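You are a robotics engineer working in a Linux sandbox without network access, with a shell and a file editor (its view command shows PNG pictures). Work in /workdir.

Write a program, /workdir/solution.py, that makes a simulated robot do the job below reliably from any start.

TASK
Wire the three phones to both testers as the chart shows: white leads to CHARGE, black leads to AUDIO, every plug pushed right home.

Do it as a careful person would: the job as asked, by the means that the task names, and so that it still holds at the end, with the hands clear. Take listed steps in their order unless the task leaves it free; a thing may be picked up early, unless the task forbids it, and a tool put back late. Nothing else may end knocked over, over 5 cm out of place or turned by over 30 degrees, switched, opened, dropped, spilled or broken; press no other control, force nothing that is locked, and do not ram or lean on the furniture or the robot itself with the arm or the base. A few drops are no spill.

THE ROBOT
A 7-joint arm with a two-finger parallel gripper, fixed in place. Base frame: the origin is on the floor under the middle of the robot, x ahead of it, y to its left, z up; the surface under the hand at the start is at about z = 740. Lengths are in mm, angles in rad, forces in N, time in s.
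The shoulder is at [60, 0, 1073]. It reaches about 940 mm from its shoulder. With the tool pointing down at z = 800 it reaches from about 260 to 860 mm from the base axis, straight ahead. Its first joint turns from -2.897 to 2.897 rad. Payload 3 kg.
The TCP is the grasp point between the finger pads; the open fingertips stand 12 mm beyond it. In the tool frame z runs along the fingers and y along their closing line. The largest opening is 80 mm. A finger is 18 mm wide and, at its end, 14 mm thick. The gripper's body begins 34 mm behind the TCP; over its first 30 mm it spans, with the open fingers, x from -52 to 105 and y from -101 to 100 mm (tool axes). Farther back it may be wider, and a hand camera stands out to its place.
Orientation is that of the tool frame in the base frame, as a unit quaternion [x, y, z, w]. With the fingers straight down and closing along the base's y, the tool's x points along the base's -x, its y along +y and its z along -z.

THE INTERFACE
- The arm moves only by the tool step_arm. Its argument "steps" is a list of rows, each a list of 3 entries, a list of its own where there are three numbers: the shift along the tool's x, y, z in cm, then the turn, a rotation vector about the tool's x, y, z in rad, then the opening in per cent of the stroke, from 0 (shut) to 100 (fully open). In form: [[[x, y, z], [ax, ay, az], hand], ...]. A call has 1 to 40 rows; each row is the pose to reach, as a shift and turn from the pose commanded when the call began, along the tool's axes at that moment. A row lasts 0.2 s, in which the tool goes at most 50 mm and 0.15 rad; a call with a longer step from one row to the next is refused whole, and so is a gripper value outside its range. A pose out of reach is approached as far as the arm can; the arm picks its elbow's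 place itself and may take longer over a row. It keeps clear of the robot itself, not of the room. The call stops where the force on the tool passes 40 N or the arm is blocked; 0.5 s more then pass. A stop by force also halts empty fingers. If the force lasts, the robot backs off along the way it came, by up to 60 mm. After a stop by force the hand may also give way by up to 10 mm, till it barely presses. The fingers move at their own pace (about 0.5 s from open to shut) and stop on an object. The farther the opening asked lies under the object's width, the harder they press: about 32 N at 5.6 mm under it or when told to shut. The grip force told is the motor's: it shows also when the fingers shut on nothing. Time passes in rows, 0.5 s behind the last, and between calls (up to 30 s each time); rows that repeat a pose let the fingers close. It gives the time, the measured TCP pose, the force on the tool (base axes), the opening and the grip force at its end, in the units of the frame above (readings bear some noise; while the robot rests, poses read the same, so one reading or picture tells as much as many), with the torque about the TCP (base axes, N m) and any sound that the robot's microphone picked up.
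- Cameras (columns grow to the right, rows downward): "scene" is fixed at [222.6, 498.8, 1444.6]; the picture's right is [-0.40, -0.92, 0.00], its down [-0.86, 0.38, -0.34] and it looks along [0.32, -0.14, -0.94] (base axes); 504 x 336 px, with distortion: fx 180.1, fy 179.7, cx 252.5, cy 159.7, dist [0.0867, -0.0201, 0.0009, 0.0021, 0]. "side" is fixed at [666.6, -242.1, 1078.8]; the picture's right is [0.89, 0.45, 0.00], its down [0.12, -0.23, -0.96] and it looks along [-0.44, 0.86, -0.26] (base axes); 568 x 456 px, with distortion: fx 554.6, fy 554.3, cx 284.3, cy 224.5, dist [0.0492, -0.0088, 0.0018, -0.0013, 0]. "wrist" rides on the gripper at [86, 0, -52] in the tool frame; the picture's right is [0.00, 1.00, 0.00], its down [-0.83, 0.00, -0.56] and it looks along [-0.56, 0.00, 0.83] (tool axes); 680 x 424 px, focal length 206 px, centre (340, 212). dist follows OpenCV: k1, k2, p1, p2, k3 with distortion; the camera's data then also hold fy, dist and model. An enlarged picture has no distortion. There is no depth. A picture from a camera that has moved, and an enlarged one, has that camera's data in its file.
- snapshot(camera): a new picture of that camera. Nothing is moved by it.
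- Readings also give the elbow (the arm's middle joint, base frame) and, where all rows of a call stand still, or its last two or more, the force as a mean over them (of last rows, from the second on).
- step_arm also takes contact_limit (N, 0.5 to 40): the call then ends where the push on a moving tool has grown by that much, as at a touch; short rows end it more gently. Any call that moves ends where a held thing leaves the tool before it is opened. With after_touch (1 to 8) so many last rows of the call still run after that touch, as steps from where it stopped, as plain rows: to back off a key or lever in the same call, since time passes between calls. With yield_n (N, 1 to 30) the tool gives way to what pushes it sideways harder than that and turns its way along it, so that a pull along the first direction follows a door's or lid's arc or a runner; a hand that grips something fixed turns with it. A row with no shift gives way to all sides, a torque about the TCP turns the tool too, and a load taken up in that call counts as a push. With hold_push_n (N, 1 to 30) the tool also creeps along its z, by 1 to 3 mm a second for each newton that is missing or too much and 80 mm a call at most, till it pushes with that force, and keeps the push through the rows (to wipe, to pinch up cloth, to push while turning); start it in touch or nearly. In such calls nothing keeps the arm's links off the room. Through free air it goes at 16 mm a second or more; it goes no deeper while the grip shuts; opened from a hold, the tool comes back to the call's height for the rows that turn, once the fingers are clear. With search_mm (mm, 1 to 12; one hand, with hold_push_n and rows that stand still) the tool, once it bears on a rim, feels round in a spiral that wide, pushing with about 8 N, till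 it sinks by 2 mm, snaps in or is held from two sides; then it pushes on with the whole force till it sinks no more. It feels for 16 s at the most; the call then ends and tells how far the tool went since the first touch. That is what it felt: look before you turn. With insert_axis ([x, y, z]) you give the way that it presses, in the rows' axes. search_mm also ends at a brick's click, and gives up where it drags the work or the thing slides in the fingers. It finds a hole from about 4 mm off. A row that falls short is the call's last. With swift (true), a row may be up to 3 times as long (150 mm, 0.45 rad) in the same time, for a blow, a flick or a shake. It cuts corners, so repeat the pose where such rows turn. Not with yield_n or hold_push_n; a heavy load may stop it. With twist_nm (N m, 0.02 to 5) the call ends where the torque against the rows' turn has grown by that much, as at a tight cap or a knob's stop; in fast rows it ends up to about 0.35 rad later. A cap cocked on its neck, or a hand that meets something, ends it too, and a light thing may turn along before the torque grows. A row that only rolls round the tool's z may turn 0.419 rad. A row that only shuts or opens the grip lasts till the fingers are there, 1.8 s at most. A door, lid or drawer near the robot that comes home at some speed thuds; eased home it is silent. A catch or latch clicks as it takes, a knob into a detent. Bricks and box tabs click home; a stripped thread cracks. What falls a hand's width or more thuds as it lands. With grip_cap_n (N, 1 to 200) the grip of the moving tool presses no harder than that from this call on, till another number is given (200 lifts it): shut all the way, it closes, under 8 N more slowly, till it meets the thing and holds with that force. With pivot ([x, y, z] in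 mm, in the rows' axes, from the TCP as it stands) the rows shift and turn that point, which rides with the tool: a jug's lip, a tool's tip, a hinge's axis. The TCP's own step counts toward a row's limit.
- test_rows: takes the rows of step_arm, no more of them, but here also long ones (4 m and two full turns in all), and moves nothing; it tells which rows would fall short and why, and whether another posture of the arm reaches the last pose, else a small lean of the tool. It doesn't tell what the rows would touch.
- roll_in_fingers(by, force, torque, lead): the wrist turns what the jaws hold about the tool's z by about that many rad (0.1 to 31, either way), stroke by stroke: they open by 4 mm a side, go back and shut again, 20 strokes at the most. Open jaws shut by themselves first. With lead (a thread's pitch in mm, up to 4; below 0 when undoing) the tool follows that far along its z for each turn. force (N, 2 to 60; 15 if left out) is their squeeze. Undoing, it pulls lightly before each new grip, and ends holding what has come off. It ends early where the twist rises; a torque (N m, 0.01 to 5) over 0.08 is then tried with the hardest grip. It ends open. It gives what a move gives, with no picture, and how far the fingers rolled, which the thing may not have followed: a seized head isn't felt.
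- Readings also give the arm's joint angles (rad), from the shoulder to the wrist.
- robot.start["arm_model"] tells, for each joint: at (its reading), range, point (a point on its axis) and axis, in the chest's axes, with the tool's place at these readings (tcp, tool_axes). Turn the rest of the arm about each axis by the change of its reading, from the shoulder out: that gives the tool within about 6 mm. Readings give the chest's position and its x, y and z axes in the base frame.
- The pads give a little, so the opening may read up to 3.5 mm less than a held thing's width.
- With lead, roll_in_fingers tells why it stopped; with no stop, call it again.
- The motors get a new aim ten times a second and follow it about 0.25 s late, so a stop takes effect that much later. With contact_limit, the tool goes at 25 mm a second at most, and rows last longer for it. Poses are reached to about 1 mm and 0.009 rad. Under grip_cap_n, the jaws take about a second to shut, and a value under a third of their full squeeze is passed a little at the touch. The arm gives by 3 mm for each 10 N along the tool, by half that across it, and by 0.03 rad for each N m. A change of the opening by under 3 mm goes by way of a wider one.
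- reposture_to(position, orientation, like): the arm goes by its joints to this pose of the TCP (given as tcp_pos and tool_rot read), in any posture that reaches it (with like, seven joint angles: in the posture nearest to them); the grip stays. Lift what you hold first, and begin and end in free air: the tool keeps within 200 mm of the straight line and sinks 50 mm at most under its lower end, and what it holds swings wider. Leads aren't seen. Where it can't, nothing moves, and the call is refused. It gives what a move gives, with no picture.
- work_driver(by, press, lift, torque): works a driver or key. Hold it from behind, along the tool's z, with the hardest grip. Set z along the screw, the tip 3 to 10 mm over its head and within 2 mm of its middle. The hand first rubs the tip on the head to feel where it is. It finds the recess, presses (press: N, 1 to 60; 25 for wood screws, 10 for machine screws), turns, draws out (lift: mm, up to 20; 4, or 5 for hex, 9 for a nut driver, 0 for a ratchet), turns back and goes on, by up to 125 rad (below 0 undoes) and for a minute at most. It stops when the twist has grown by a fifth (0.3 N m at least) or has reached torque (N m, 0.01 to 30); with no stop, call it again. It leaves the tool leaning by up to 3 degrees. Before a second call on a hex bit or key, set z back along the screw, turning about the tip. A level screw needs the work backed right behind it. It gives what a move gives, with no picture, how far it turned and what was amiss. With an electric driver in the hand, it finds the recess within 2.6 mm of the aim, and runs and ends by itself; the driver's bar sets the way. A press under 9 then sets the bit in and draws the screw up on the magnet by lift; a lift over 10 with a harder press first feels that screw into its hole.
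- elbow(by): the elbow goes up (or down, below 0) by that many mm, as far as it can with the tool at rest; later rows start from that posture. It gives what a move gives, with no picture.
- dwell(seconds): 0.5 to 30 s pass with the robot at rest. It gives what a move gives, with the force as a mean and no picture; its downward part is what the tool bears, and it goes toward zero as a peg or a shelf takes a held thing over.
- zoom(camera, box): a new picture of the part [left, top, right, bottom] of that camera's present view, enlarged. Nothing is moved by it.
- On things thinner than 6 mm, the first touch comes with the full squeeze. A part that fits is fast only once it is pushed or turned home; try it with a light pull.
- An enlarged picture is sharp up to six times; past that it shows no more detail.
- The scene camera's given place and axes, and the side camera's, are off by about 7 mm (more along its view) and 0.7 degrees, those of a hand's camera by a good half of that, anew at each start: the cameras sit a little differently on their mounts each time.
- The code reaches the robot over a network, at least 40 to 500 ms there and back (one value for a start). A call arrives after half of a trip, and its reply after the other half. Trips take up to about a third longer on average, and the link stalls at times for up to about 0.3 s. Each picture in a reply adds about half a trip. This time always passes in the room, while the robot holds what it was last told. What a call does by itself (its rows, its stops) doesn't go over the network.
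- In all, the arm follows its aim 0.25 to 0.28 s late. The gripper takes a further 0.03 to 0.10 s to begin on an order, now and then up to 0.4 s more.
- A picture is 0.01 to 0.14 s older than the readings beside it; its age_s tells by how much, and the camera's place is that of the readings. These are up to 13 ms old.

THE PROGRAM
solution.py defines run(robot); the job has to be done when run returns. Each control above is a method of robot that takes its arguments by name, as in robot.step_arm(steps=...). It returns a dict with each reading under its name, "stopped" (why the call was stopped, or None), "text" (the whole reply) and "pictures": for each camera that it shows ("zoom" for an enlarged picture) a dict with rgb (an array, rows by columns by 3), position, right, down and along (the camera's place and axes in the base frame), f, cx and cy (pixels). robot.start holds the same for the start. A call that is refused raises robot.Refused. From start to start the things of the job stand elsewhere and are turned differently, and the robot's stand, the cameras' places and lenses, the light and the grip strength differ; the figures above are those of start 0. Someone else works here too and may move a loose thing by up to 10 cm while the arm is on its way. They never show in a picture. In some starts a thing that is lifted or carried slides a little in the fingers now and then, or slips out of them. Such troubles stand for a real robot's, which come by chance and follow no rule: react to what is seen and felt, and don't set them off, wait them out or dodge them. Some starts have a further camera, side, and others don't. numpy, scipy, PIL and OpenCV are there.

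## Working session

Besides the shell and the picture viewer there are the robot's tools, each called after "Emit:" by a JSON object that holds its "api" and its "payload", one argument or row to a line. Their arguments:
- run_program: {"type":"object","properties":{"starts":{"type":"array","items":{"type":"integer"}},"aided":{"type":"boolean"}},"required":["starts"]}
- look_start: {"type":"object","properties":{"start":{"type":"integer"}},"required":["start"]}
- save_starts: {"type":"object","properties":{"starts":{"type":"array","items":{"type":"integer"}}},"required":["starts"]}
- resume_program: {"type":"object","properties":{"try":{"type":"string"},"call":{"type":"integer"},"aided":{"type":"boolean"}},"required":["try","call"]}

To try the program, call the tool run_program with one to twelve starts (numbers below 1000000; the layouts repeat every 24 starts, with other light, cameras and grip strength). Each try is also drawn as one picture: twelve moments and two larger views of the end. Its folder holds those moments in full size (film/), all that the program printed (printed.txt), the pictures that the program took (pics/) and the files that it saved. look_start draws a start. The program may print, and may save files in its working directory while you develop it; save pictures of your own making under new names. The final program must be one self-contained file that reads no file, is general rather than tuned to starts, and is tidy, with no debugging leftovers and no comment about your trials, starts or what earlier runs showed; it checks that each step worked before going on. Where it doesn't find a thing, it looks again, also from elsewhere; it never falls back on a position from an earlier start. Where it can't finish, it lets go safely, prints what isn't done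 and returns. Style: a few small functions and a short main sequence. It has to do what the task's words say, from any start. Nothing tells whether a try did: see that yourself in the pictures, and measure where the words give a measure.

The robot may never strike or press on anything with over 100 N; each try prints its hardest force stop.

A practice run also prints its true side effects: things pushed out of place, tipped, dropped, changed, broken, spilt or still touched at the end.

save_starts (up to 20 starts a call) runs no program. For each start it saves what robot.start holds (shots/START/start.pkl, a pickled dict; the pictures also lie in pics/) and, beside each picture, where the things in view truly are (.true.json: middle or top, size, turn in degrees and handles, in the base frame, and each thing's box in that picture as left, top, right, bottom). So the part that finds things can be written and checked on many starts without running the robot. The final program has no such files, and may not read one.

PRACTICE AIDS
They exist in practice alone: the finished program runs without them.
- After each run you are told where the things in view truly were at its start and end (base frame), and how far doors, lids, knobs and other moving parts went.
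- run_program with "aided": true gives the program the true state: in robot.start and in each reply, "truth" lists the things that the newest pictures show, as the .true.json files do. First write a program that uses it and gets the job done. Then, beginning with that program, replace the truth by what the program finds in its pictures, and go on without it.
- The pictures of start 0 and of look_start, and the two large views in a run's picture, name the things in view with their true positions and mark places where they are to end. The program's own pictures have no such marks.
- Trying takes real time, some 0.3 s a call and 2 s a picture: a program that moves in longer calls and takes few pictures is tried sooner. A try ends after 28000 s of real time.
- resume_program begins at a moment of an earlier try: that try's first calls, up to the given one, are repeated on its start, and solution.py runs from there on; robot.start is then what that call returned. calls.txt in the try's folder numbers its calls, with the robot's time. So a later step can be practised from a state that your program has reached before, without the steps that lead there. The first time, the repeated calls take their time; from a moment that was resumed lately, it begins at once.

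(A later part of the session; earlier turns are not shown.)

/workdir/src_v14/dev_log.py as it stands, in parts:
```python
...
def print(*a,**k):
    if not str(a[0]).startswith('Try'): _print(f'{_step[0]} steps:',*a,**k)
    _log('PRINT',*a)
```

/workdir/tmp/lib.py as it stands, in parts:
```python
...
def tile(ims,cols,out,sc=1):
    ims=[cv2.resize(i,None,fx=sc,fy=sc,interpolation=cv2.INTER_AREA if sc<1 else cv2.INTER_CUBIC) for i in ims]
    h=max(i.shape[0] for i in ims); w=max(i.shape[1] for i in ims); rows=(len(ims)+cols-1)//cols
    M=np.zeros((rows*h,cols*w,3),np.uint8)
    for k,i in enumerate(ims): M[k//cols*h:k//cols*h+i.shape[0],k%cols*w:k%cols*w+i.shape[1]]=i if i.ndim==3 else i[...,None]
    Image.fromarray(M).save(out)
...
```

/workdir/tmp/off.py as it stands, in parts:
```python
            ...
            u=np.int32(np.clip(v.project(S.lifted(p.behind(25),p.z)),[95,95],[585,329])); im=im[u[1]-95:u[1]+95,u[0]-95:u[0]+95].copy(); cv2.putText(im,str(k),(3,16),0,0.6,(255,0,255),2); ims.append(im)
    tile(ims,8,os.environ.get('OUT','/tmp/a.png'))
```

Emit:
{"api": "run_program", "payload": {
  "starts": [336,337,338,339,340,341,342,343,344,345,346,347]
}}

```text
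start 336: the program ran to its end; ended at 720 s after 471 calls; force stops 0; side effects: none; picture: runs/034_start336/film.png
truly, at the start (base frame, mm): white usb lead middle [69.0, 596.0, 743.0]; wide white plug middle [120.0, 713.0, 744.0], turned -30.0 degrees; slim white plug middle [147.0, 693.0, 743.0], turned -37.0 degrees; white usb lead middle [98.0, 587.0, 744.0]; wide white plug middle [192.0, 672.0, 744.0], turned -56.0 degrees; slim white plug middle [214.0, 637.0, 743.0], turned -58.0 degrees; white usb lead middle [172.0, 467.0, 742.0]; wide white plug middle [263.0, 555.0, 744.0], turned -56.0 degrees; slim white plug middle [287.0, 520.0, 743.0], turned -56.0 degrees; black audio lead middle [264.0, 382.0, 742.0]; black plug middle [311.0, 489.0, 744.0], turned -48.0 degrees; black plug middle [360.0, 484.0, 744.0], turned -34.0 degrees; black audio lead middle [302.0, 333.0, 743.0]; black plug middle [388.0, 428.0, 744.0], turned -48.0 degrees; black plug middle [414.0, 398.0, 744.0], turned -60.0 degrees; black audio lead middle [450.0, 239.0, 742.0]
truly, at the end (base frame, mm): white usb lead middle [224.0, 612.0, 762.0]; wide white plug middle [200.0, 752.0, 775.0], turned -45.0 degrees; slim white plug middle [362.0, 592.0, 775.0], turned -45.0 degrees; white usb lead middle [203.0, 583.0, 753.0]; wide white plug middle [245.0, 707.0, 775.0], turned -45.0 degrees; slim white plug middle [300.0, 653.0, 775.0], turned -46.0 degrees; white usb lead middle [257.0, 556.0, 758.0]; wide white plug middle [223.0, 729.0, 775.0], turned -43.0 degrees; slim white plug middle [421.0, 531.0, 775.0], turned -46.0 degrees; black audio lead middle [374.0, 419.0, 756.0]; black plug middle [383.0, 575.0, 775.0], turned -44.0 degrees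; black plug middle [528.0, 429.0, 775.0], turned -45.0 degrees; black audio lead middle [359.0, 426.0, 755.0]; black plug middle [443.0, 514.0, 775.0], turned -45.0 degrees; black plug middle [483.0, 475.0, 775.0], turned -45.0 degrees; black audio lead middle [350.0, 477.0, 761.0]
All twelve plugs are home.

start 337: the program ran to its end; ended at 754 s after 504 calls; force stops 0; side effects: none; picture: runs/034_start337/film.png
truly, at the start (base frame, mm): white usb lead middle [155.0, 648.0, 742.0]; wide white plug middle [247.0, 736.0, 744.0], turned -56.0 degrees; slim white plug middle [271.0, 701.0, 743.0], turned -56.0 degrees; white usb lead middle [313.0, 391.0, 742.0]; wide white plug middle [363.0, 508.0, 744.0], turned -33.0 degrees; slim white plug middle [399.0, 485.0, 743.0], turned -33.0 degrees; white usb lead middle [277.0, 521.0, 742.0]; wide white plug middle [358.0, 619.0, 744.0], turned -49.0 degrees; slim white plug middle [386.0, 587.0, 743.0], turned -49.0 degrees; black audio lead middle [330.0, 461.0, 746.0]; black plug middle [447.0, 517.0, 744.0], turned -76.0 degrees; black plug middle [457.0, 476.0, 744.0], turned -76.0 degrees; black audio lead middle [469.0, 301.0, 744.0]; black plug middle [509.0, 424.0, 744.0], turned -28.0 degrees; black plug middle [546.0, 405.0, 744.0], turned -29.0 degrees; black audio lead middle [468.0, 314.0, 743.0]
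truly, at the end (base frame, mm): white usb lead middle [382.0, 543.0, 765.0]; wide white plug middle [330.0, 693.0, 775.0], turned -43.0 degrees; slim white plug middle [528.0, 495.0, 775.0], turned -45.0 degrees; white usb lead middle [311.0, 559.0, 755.0]; wide white plug middle [306.0, 717.0, 775.0], turned -45.0 degrees; slim white plug middle [467.0, 556.0, 775.0], turned -45.0 degrees; white usb lead middle [295.0, 556.0, 753.0]; wide white plug middle [352.0, 671.0, 775.0], turned -45.0 degrees; slim white plug middle [406.0, 618.0, 775.0], turned -45.0 degrees; black audio lead middle [441.0, 431.0, 758.0]; black plug middle [428.0, 601.0, 775.0], turned -45.0 degrees; black plug middle [612.0, 417.0, 775.0], turned -45.0 degrees; black audio lead middle [485.0, 365.0, 756.0]; black plug middle [550.0, 479.0, 775.0], turned -44.0 degrees; black plug middle [589.0, 439.0, 775.0], turned -45.0 degrees; black audio lead middle [491.0, 393.0, 760.0]
All twelve plugs are home.

start 338: the program ran to its end; ended at 796 s after 520 calls; force stops 0; side effects: none; picture: runs/034_start338/film.png
truly, at the start (base frame, mm): white usb lead middle [522.0, 383.0, 742.0]; wide white plug middle [649.0, 388.0, 744.0], turned -97.0 degrees; slim white plug middle [644.0, 346.0, 743.0], turned -97.0 degrees; white usb lead middle [437.0, 243.0, 742.0]; wide white plug middle [562.0, 265.0, 744.0], turned -89.0 degrees; slim white plug middle [562.0, 223.0, 743.0], turned -89.0 degrees; white usb lead middle [487.0, 138.0, 742.0]; wide white plug middle [612.0, 162.0, 744.0], turned -89.0 degrees; slim white plug middle [613.0, 120.0, 743.0], turned -89.0 degrees; black audio lead middle [481.0, 62.0, 742.0]; black plug middle [611.0, 72.0, 744.0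], turned -95.0 degrees; black plug middle [607.0, 30.0, 744.0], turned -95.0 degrees; black audio lead middle [453.0, -16.0, 742.0]; black plug middle [583.0, -20.0, 744.0], turned -101.0 degrees; black plug middle [574.0, -61.0, 744.0], turned -101.0 degrees; black audio lead middle [536.0, -220.0, 742.0]
truly, at the end (base frame, mm): white usb lead middle [599.0, 174.0, 762.0]; wide white plug middle [673.0, 308.0, 774.0], turned -90.0 degrees; slim white plug middle [674.0, 28.0, 775.0], turned -92.0 degrees; white usb lead middle [552.0, 234.0, 753.0]; wide white plug middle [673.0, 276.0, 775.0], turned -90.0 degrees; slim white plug middle [674.0, 199.0, 775.0], turned -91.0 degrees; white usb lead middle [570.0, 214.0, 759.0]; wide white plug middle [674.0, 340.0, 775.0], turned -90.0 degrees; slim white plug middle [674.0, 113.0, 776.0], turned -90.0 degrees; black audio lead middle [561.0, -17.0, 755.0]; black plug middle [677.0, 86.0, 775.0], turned -90.0 degrees; black plug middle [677.0, -120.0, 775.0], turned -90.0 degrees; black audio lead middle [558.0, 3.0, 754.0]; black plug middle [677.0, 0.0, 775.0], turned -90.0 degrees; black plug middle [677.0, -56.0, 775.0], turned -90.0 degrees; black audio lead middle [576.0, 34.0, 765.0]
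All twelve plugs are home.

start 339: the program ran to its end; ended at 897 s after 543 calls; force stops 0; side effects: none; picture: runs/034_start339/film.png
truly, at the start (base frame, mm): white usb lead middle [72.0, 706.0, 742.0]; wide white plug middle [191.0, 752.0, 744.0], turned -78.0 degrees; slim white plug middle [199.0, 711.0, 743.0], turned -78.0 degrees; white usb lead middle [167.0, 593.0, 742.0]; wide white plug middle [242.0, 695.0, 744.0], turned -46.0 degrees; slim white plug middle [272.0, 666.0, 743.0], turned -46.0 degrees; white usb lead middle [238.0, 546.0, 742.0]; wide white plug middle [315.0, 647.0, 744.0], turned -47.0 degrees; slim white plug middle [343.0, 616.0, 743.0], turned -47.0 degrees; black audio lead middle [299.0, 456.0, 743.0]; black plug middle [364.0, 566.0, 744.0], turned -47.0 degrees; black plug middle [395.0, 545.0, 744.0], turned -43.0 degrees; black audio lead middle [316.0, 433.0, 744.0]; black plug middle [425.0, 504.0, 744.0], turned -64.0 degrees; black plug middle [441.0, 466.0, 744.0], turned -63.0 degrees; black audio lead middle [325.0, 358.0, 742.0]
truly, at the end (base frame, mm): white usb lead middle [239.0, 627.0, 755.0]; wide white plug middle [236.0, 787.0, 774.0], turned -45.0 degrees; slim white plug middle [396.0, 628.0, 775.0], turned -45.0 degrees; white usb lead middle [284.0, 598.0, 757.0]; wide white plug middle [258.0, 765.0, 775.0], turned -45.0 degrees; slim white plug middle [457.0, 567.0, 775.0], turned -47.0 degrees; white usb lead middle [220.0, 631.0, 753.0]; wide white plug middle [281.0, 742.0, 774.0], turned -45.0 degrees; slim white plug middle [335.0, 688.0, 775.0], turned -45.0 degrees; black audio lead middle [400.0, 498.0, 756.0]; black plug middle [418.0, 611.0,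 775.0], turned -45.0 degrees; black plug middle [563.0, 465.0, 775.0], turned -45.0 degrees; black audio lead middle [397.0, 468.0, 753.0]; black plug middle [479.0, 550.0, 775.0], turned -45.0 degrees; black plug middle [518.0, 510.0, 775.0], turned -45.0 degrees; black audio lead middle [398.0, 518.0, 757.0]
All twelve plugs are home.

start 340: the program ran to its end; ended at 783 s after 480 calls; force stops 0; side effects: none; picture: runs/034_start340/film.png
truly, at the start (base frame, mm): white usb lead middle [70.0, 681.0, 742.0]; wide white plug middle [167.0, 764.0, 744.0], turned -59.0 degrees; slim white plug middle [189.0, 728.0, 743.0], turned -59.0 degrees; white usb lead middle [160.0, 572.0, 742.0]; wide white plug middle [264.0, 646.0, 744.0], turned -64.0 degrees; slim white plug middle [282.0, 608.0, 743.0], turned -64.0 degrees; white usb lead middle [232.0, 439.0, 742.0]; wide white plug middle [295.0, 549.0, 744.0], turned -39.0 degrees; slim white plug middle [327.0, 522.0, 743.0], turned -39.0 degrees; black audio lead middle [284.0, 386.0, 742.0]; black plug middle [366.0, 487.0, 744.0], turned -48.0 degrees; black plug middle [394.0, 456.0, 744.0], turned -48.0 degrees; black audio lead middle [365.0, 321.0, 742.0]; black plug middle [419.0, 439.0, 744.0], turned -34.0 degrees; black plug middle [454.0, 416.0, 744.0], turned -34.0 degrees; black audio lead middle [403.0, 241.0, 742.0]
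truly, at the end (base frame, mm): white usb lead middle [311.0, 548.0, 766.0]; wide white plug middle [258.0, 694.0, 775.0], turned -45.0 degrees; slim white plug middle [457.0, 496.0, 775.0], turned -45.0 degrees; white usb lead middle [226.0, 554.0, 753.0]; wide white plug middle [281.0, 671.0, 775.0], turned -45.0 degrees; slim white plug middle [336.0, 617.0, 774.0], turned -45.0 degrees; white usb lead middle [238.0, 557.0, 757.0]; wide white plug middle [235.0, 717.0, 775.0], turned -46.0 degrees; slim white plug middle [396.0, 556.0, 775.0], turned -46.0 degrees; black audio lead middle [391.0, 419.0, 757.0]; black plug middle [418.0, 539.0, 775.0], turned -45.0 degrees; black plug middle [564.0, 394.0, 775.0], turned -45.0 degrees; black audio lead middle [402.0, 382.0, 756.0]; black plug middle [479.0, 478.0, 775.0], turned -44.0 degrees; black plug middle [518.0, 439.0, 775.0], turned -45.0 degrees; black audio lead middle [389.0, 440.0, 761.0]
All twelve plugs are home.

start 341: the program ran to its end; ended at 864 s after 578 calls; force stops 0; side effects: none; picture: runs/034_start341/film.png
truly, at the start (base frame, mm): white usb lead middle [84.0, 691.0, 742.0]; wide white plug middle [167.0, 787.0, 744.0], turned -50.0 degrees; slim white plug middle [194.0, 755.0, 743.0], turned -50.0 degrees; white usb lead middle [132.0, 601.0, 742.0]; wide white plug middle [238.0, 671.0, 744.0], turned -66.0 degrees; slim white plug middle [255.0, 632.0, 743.0], turned -66.0 degrees; white usb lead middle [212.0, 503.0, 742.0]; wide white plug middle [306.0, 588.0, 744.0], turned -58.0 degrees; slim white plug middle [329.0, 553.0, 743.0], turned -58.0 degrees; black audio lead middle [279.0, 459.0, 742.0]; black plug middle [372.0, 549.0,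 744.0], turned -56.0 degrees; black plug middle [396.0, 515.0, 744.0], turned -56.0 degrees; black audio lead middle [339.0, 404.0, 742.0]; black plug middle [441.0, 485.0, 744.0], turned -61.0 degrees; black plug middle [461.0, 448.0, 744.0], turned -61.0 degrees; black audio lead middle [557.0, 389.0, 742.0]
truly, at the end (base frame, mm): white usb lead middle [237.0, 629.0, 758.0]; wide white plug middle [236.0, 787.0, 775.0], turned -45.0 degrees; slim white plug middle [396.0, 628.0, 775.0], turned -45.0 degrees; white usb lead middle [233.0, 619.0, 754.0]; wide white plug middle [281.0, 742.0, 774.0], turned -46.0 degrees; slim white plug middle [335.0, 689.0, 775.0], turned -46.0 degrees; white usb lead middle [287.0, 593.0, 759.0]; wide white plug middle [259.0, 764.0, 775.0], turned -42.0 degrees; slim white plug middle [457.0, 567.0, 775.0], turned -46.0 degrees; black audio lead middle [403.0, 470.0, 757.0]; black plug middle [417.0, 611.0, 775.0], turned -45.0 degrees; black plug middle [564.0, 465.0, 775.0], turned -45.0 degrees; black audio lead middle [399.0, 453.0, 753.0]; black plug middle [479.0, 549.0, 775.0], turned -45.0 degrees; black plug middle [518.0, 510.0, 775.0], turned -45.0 degrees; black audio lead middle [390.0, 510.0, 763.0]
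All twelve plugs are home.

start 342: the program ran to its end; ended at 909 s after 530 calls; force stops 0; side effects: none; picture: runs/034_start342/film.png
truly, at the start (base frame, mm): white usb lead middle [117.0, 677.0, 742.0]; wide white plug middle [236.0, 722.0, 744.0], turned -79.0 degrees; slim white plug middle [244.0, 681.0, 743.0], turned -79.0 degrees; white usb lead middle [188.0, 540.0, 742.0]; wide white plug middle [263.0, 643.0, 744.0], turned -46.0 degrees; slim white plug middle [292.0, 613.0, 743.0], turned -46.0 degrees; white usb lead middle [289.0, 477.0, 742.0]; wide white plug middle [356.0, 585.0, 744.0], turned -41.0 degrees; slim white plug middle [387.0, 557.0, 743.0], turned -41.0 degrees; black audio lead middle [363.0, 417.0, 742.0]; black plug middle [425.0, 531.0, 744.0], turned -37.0 degrees; black plug middle [458.0, 506.0, 744.0], turned -37.0 degrees; black audio lead middle [424.0, 348.0, 742.0]; black plug middle [484.0, 463.0, 744.0], turned -37.0 degrees; black plug middle [518.0, 438.0, 744.0], turned -37.0 degrees; black audio lead middle [428.0, 256.0, 742.0]
truly, at the end (base frame, mm): white usb lead middle [368.0, 551.0, 766.0]; wide white plug middle [294.0, 729.0, 775.0], turned -44.0 degrees; slim white plug middle [493.0, 531.0, 775.0], turned -43.0 degrees; white usb lead middle [259.0, 591.0, 754.0]; wide white plug middle [316.0, 706.0, 775.0], turned -43.0 degrees; slim white plug middle [370.0, 653.0, 775.0], turned -45.0 degrees; white usb lead middle [293.0, 592.0, 759.0]; wide white plug middle [271.0, 752.0, 775.0], turned -44.0 degrees; slim white plug middle [432.0, 592.0, 775.0], turned -45.0 degrees; black audio lead middle [440.0, 450.0, 763.0]; black plug middle [454.0, 575.0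, 775.0], turned -45.0 degrees; black plug middle [599.0, 430.0, 775.0], turned -46.0 degrees; black audio lead middle [442.0, 410.0, 753.0]; black plug middle [514.0, 514.0, 775.0], turned -45.0 degrees; black plug middle [553.0, 475.0, 775.0], turned -45.0 degrees; black audio lead middle [407.0, 467.0, 758.0]
Trying again: the fingers shut to 0.0 mm
All twelve plugs are home.

start 343: the program ran to its end; ended at 1262 s after 669 calls; force stops 1, the hardest at 40 N; side effects: none; picture: runs/034_start343/film.png
truly, at the start (base frame, mm): white usb lead middle [126.0, 535.0, 742.0]; wide white plug middle [207.0, 632.0, 744.0], turned -48.0 degrees; slim white plug middle [235.0, 601.0, 743.0], turned -48.0 degrees; white usb lead middle [154.0, 459.0, 742.0]; wide white plug middle [264.0, 523.0, 744.0], turned -71.0 degrees; slim white plug middle [278.0, 483.0, 743.0], turned -71.0 degrees; white usb lead middle [270.0, 382.0, 742.0]; wide white plug middle [364.0, 467.0, 744.0], turned -58.0 degrees; slim white plug middle [387.0, 432.0, 743.0], turned -58.0 degrees; black audio lead middle [380.0, 232.0, 743.0]; black plug middle [398.0, 360.0, 744.0], turned -22.0 degrees; black plug middle [436.0, 349.0, 744.0], turned -21.0 degrees; black audio lead middle [409.0, 229.0, 744.0]; black plug middle [493.0, 327.0, 744.0], turned -46.0 degrees; black plug middle [521.0, 296.0, 744.0], turned -49.0 degrees; black audio lead middle [605.0, 158.0, 742.0]
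truly, at the end (base frame, mm): white usb lead middle [342.0, 441.0, 763.0]; wide white plug middle [294.0, 588.0, 775.0], turned -45.0 degrees; slim white plug middle [493.0, 390.0, 775.0], turned -46.0 degrees; white usb lead middle [253.0, 456.0, 753.0]; wide white plug middle [316.0, 565.0, 775.0], turned -45.0 degrees; slim white plug middle [371.0, 511.0, 774.0], turned -45.0 degrees; white usb lead middle [289.0, 450.0, 758.0]; wide white plug middle [271.0, 611.0, 775.0], turned -45.0 degrees; slim white plug middle [432.0, 451.0, 775.0], turned -45.0 degrees; black audio lead middle [437.0, 295.0, 757.0]; black plug middle [453.0, 434.0, 775.0], turned -45.0 degrees; black plug middle [599.0, 288.0, 775.0], turned -46.0 degrees; black audio lead middle [451.0, 267.0, 753.0]; black plug middle [514.0, 373.0, 775.0], turned -45.0 degrees; black plug middle [554.0, 333.0, 775.0], turned -45.0 degrees; black audio lead middle [433.0, 353.0, 767.0]
Trying again: the fingers shut to 0.0 mm
Trying again: the fingers shut to 3.1 mm
All twelve plugs are home.

start 344: the program ran to its end; ended at 927 s after 502 calls; force stops 0; side effects: none; picture: runs/034_start344/film.png
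truly, at the start (base frame, mm): white usb lead middle [487.0, -106.0, 742.0]; wide white plug middle [577.0, -195.0, 744.0], turned -145.0 degrees; slim white plug middle [543.0, -220.0, 743.0], turned -145.0 degrees; white usb lead middle [330.0, -223.0, 742.0]; wide white plug middle [431.0, -299.0, 744.0], turned -138.0 degrees; slim white plug middle [403.0, -327.0, 743.0], turned -136.0 degrees; white usb lead middle [425.0, -229.0, 742.0]; wide white plug middle [511.0, -321.0, 744.0], turned -146.0 degrees; slim white plug middle [477.0, -345.0, 743.0], turned -148.0 degrees; black audio lead middle [237.0, -368.0, 744.0]; black plug middle [367.0, -386.0, 744.0], turned -106.0 degrees; black plug middle [353.0, -424.0, 744.0], turned -113.0 degrees; black audio lead middle [189.0, -383.0, 742.0]; black plug middle [294.0, -457.0, 744.0], turned -128.0 degrees; black plug middle [269.0, -487.0, 744.0], turned -134.0 degrees; black audio lead middle [187.0, -547.0, 742.0]
truly, at the end (base frame, mm): white usb lead middle [422.0, -316.0, 759.0]; wide white plug middle [587.0, -294.0, 775.0], turned -134.0 degrees; slim white plug middle [391.0, -492.0, 775.0], turned -137.0 degrees; white usb lead middle [446.0, -283.0, 758.0]; wide white plug middle [611.0, -271.0, 775.0], turned -135.0 degrees; slim white plug middle [450.0, -432.0, 775.0], turned -135.0 degrees; white usb lead middle [457.0, -252.0, 755.0]; wide white plug middle [565.0, -316.0, 775.0], turned -135.0 degrees; slim white plug middle [512.0, -371.0, 775.0], turned -135.0 degrees; black audio lead middle [289.0, -436.0, 757.0]; black plug middle [433.0, -453.0, 775.0], turned -135.0 degrees; black plug middle [288.0, -599.0, 775.0], turned -135.0 degrees; black audio lead middle [277.0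, -435.0, 754.0]; black plug middle [373.0, -514.0, 775.0], turned -135.0 degrees; black plug middle [333.0, -554.0, 775.0], turned -135.0 degrees; black audio lead middle [321.0, -419.0, 766.0]
All twelve plugs are home.

start 345: the program ran to its end; ended at 742 s after 495 calls; force stops 0; side effects: none; picture: runs/034_start345/film.png
truly, at the start (base frame, mm): white usb lead middle [94.0, 689.0, 742.0]; wide white plug middle [177.0, 785.0, 744.0], turned -51.0 degrees; slim white plug middle [204.0, 752.0, 743.0], turned -51.0 degrees; white usb lead middle [141.0, 496.0, 742.0]; wide white plug middle [235.0, 580.0, 744.0], turned -58.0 degrees; slim white plug middle [258.0, 545.0, 743.0], turned -58.0 degrees; white usb lead middle [223.0, 420.0, 743.0]; wide white plug middle [286.0, 525.0, 744.0], turned -51.0 degrees; slim white plug middle [325.0, 502.0, 744.0], turned -42.0 degrees; black audio lead middle [272.0, 422.0, 743.0]; black plug middle [375.0, 502.0, 744.0], turned -62.0 degrees; black plug middle [394.0, 465.0, 744.0], turned -63.0 degrees; black audio lead middle [390.0, 331.0, 743.0]; black plug middle [455.0, 441.0, 744.0], turned -43.0 degrees; black plug middle [490.0, 418.0, 744.0], turned -35.0 degrees; black audio lead middle [321.0, 244.0, 742.0]
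truly, at the end (base frame, mm): white usb lead middle [310.0, 547.0, 767.0]; wide white plug middle [258.0, 694.0, 775.0], turned -45.0 degrees; slim white plug middle [457.0, 496.0, 775.0], turned -45.0 degrees; white usb lead middle [223.0, 557.0, 754.0]; wide white plug middle [281.0, 671.0, 775.0], turned -45.0 degrees; slim white plug middle [335.0, 617.0, 775.0], turned -45.0 degrees; white usb lead middle [250.0, 549.0, 757.0]; wide white plug middle [235.0, 717.0, 776.0], turned -45.0 degrees; slim white plug middle [397.0, 556.0, 775.0], turned -43.0 degrees; black audio lead middle [394.0, 412.0, 759.0]; black plug middle [418.0, 540.0, 775.0], turned -45.0 degrees; black plug middle [563.0, 394.0, 775.0], turned -45.0 degrees; black audio lead middle [399.0, 383.0, 755.0]; black plug middle [478.0, 479.0, 775.0], turned -45.0 degrees; black plug middle [518.0, 439.0, 775.0], turned -45.0 degrees; black audio lead middle [372.0, 433.0, 756.0]
All twelve plugs are home.

start 346: the program ran to its end; ended at 646 s after 431 calls; force stops 0; side effects: none; picture: runs/034_start346/film.png
truly, at the start (base frame, mm): white usb lead middle [188.0, 433.0, 743.0]; wide white plug middle [257.0, 540.0, 744.0], turned -35.0 degrees; slim white plug middle [285.0, 515.0, 743.0], turned -40.0 degrees; white usb lead middle [227.0, 497.0, 742.0]; wide white plug middle [278.0, 614.0, 744.0], turned -33.0 degrees; slim white plug middle [313.0, 591.0, 743.0], turned -33.0 degrees; white usb lead middle [276.0, 447.0, 742.0]; wide white plug middle [346.0, 553.0, 744.0], turned -41.0 degrees; slim white plug middle [377.0, 525.0, 743.0], turned -43.0 degrees; black audio lead middle [317.0, 338.0, 742.0]; black plug middle [380.0, 452.0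, 744.0], turned -38.0 degrees; black plug middle [413.0, 426.0, 744.0], turned -38.0 degrees; black audio lead middle [393.0, 265.0, 742.0]; black plug middle [476.0, 366.0, 744.0], turned -49.0 degrees; black plug middle [503.0, 334.0, 744.0], turned -49.0 degrees; black audio lead middle [483.0, 221.0, 742.0]
truly, at the end (base frame, mm): white usb lead middle [272.0, 510.0, 755.0]; wide white plug middle [316.0, 636.0, 775.0], turned -45.0 degrees; slim white plug middle [371.0, 582.0, 775.0], turned -45.0 degrees; white usb lead middle [321.0, 490.0, 759.0]; wide white plug middle [293.0, 659.0, 775.0], turned -45.0 degrees; slim white plug middle [493.0, 460.0, 775.0], turned -45.0 degrees; white usb lead middle [273.0, 522.0, 757.0]; wide white plug middle [271.0, 681.0, 775.0], turned -44.0 degrees; slim white plug middle [431.0, 522.0, 775.0], turned -47.0 degrees; black audio lead middle [407.0, 396.0, 758.0]; black plug middle [393.0, 565.0, 775.0], turned -44.0 degrees; black plug middle [576.0, 381.0, 775.0], turned -45.0 degrees; black audio lead middle [438.0, 343.0, 754.0]; black plug middle [514.0, 443.0, 775.0], turned -45.0 degrees; black plug middle [554.0, 404.0, 775.0], turned -45.0 degrees; black audio lead middle [456.0, 351.0, 764.0]
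All twelve plugs are home.

start 347: the program ran to its end; ended at 851 s after 488 calls; force stops 0; side effects: none; picture: runs/034_start347/film.png
truly, at the start (base frame, mm): white usb lead middle [671.0, 376.0, 742.0]; wide white plug middle [784.0, 435.0, 744.0], turned -72.0 degrees; slim white plug middle [797.0, 395.0, 743.0], turned -72.0 degrees; white usb lead middle [568.0, 309.0, 742.0]; wide white plug middle [693.0, 288.0, 744.0], turned -109.0 degrees; slim white plug middle [679.0, 248.0, 743.0], turned -109.0 degrees; white usb lead middle [557.0, 170.0, 742.0]; wide white plug middle [684.0, 173.0, 744.0], turned -99.0 degrees; slim white plug middle [678.0, 131.0, 743.0], turned -99.0 degrees; black audio lead middle [572.0, 38.0, 742.0]; black plug middle [689.0, 97.0, 744.0], turned -73.0 degrees; black plug middle [701.0, 57.0, 744.0], turned -73.0 degrees; black audio lead middle [579.0, -90.0, 742.0]; black plug middle [668.0, 4.0, 744.0], turned -60.0 degrees; black plug middle [697.0, -35.0, 744.0], turned -58.0 degrees; black audio lead middle [534.0, -67.0, 744.0]
truly, at the end (base frame, mm): white usb lead middle [707.0, 167.0, 765.0]; wide white plug middle [774.0, 308.0, 775.0], turned -90.0 degrees; slim white plug middle [774.0, 27.0, 775.0], turned -90.0 degrees; white usb lead middle [652.0, 226.0, 753.0]; wide white plug middle [773.0, 275.0, 775.0], turned -90.0 degrees; slim white plug middle [774.0, 199.0, 775.0], turned -90.0 degrees; white usb lead middle [663.0, 222.0, 755.0]; wide white plug middle [773.0, 340.0, 774.0], turned -90.0 degrees; slim white plug middle [774.0, 113.0, 775.0], turned -91.0 degrees; black audio lead middle [669.0, 43.0, 757.0]; black plug middle [777.0, 172.0, 775.0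], turned -90.0 degrees; black plug middle [777.0, -88.0, 775.0], turned -90.0 degrees; black audio lead middle [653.0, -45.0, 753.0]; black plug middle [777.0, 0.0, 775.0], turned -89.0 degrees; black plug middle [777.0, -56.0, 775.0], turned -90.0 degrees; black audio lead middle [677.0, -17.0, 760.0]
All twelve plugs are home.
```

```bash
cd /workdir && cmp solution.py runs/034_start347/solution.py && echo same && cd tmp && python - <<'E'
from lib import *
E={336:'200 752 362 592 245 707 300 653 223 729 421 531 383 575 528 429 443 514 483 475',
337:'330 693 528 495 306 717 467 556 352 671 406 618 428 601 612 417 550 479 589 439',
338:'673 308 674 28 673 276 674 199 674 340 674 113 677 86 677 -120 677 0 677 -56',
339:'236 787 396 628 258 765 457 567 281 742 335 688 418 611 563 465 479 550 518 510',
340:'258 694 457 496 281 671 336 617 235 717 396 556 418 539 564 394 479 478 518 439',
341:'236 787 396 628 281 742 335 689 259 764 457 567 417 611 564 465 479 549 518 510',
342:'294 729 493 531 316 706 370 653 271 752 432 592 454 575 599 430 514 514 553 475',
343:'294 588 493 390 316 565 371 511 271 611 432 451 453 434 599 288 514 373 554 333',
344:'587 -294 391 -492 611 -271 450 -432 565 -316 512 -371 433 -453 288 -599 373 -514 333 -554',
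345:'258 694 457 496 281 671 335 617 235 717 397 556 418 540 563 394 478 479 518 439',
346:'316 636 371 582 293 659 493 460 271 681 431 522 393 565 576 381 514 443 554 404',
347:'774 308 774 27 773 275 774 199 773 340 774 113 777 172 777 -88 777 0 777 -56'}
for s,t in E.items():
    a=np.array(t.split(),float).reshape(5,2,2); d=np.linalg.norm(a[:,0]-a[:,1],axis=1).round(); print(s,sorted(d[:3].tolist()),d[3:].tolist())
ims=[]
for s in E:
    im=np.array(Image.open(f'/workdir/runs/034_start{s}/film.png').convert('RGB'))[600:,640:].copy(); cv2.putText(im,str(s),(5,390),0,1,(255,0,255),2); ims.append(im)
tile(ims,3,'/tmp/a.png',0.8)
E
```

```text
same
336 [77.0, 228.0, 280.0] [206.0, 56.0]
337 [76.0, 228.0, 280.0] [260.0, 56.0]
338 [77.0, 227.0, 280.0] [206.0, 56.0]
339 [76.0, 226.0, 281.0] [206.0, 56.0]
340 [77.0, 228.0, 281.0] [206.0, 55.0]
341 [76.0, 226.0, 279.0] [207.0, 55.0]
342 [76.0, 227.0, 281.0] [205.0, 55.0]
343 [77.0, 227.0, 281.0] [206.0, 57.0]
344 [76.0, 228.0, 279.0] [206.0, 57.0]
345 [76.0, 228.0, 281.0] [206.0, 57.0]
346 [77.0, 226.0, 282.0] [260.0, 56.0]
347 [76.0, 227.0, 281.0] [260.0, 56.0]
```

View /tmp/a.png

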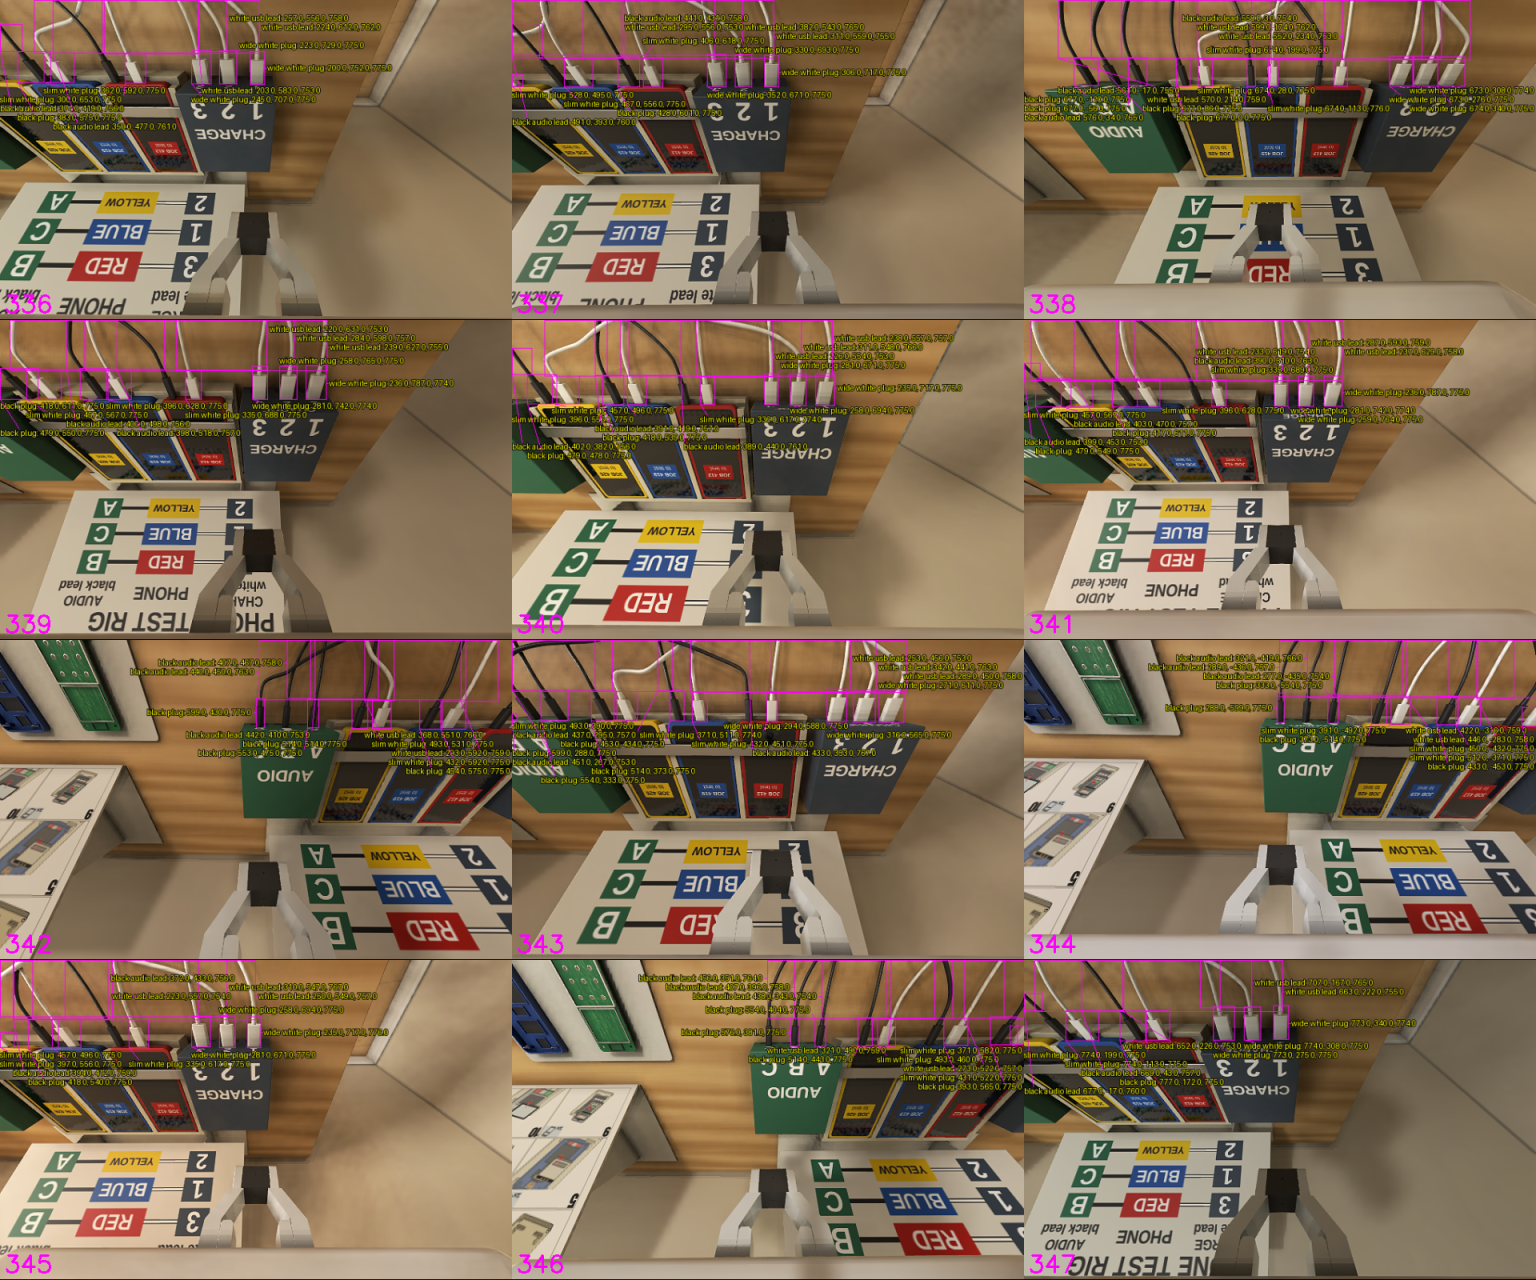

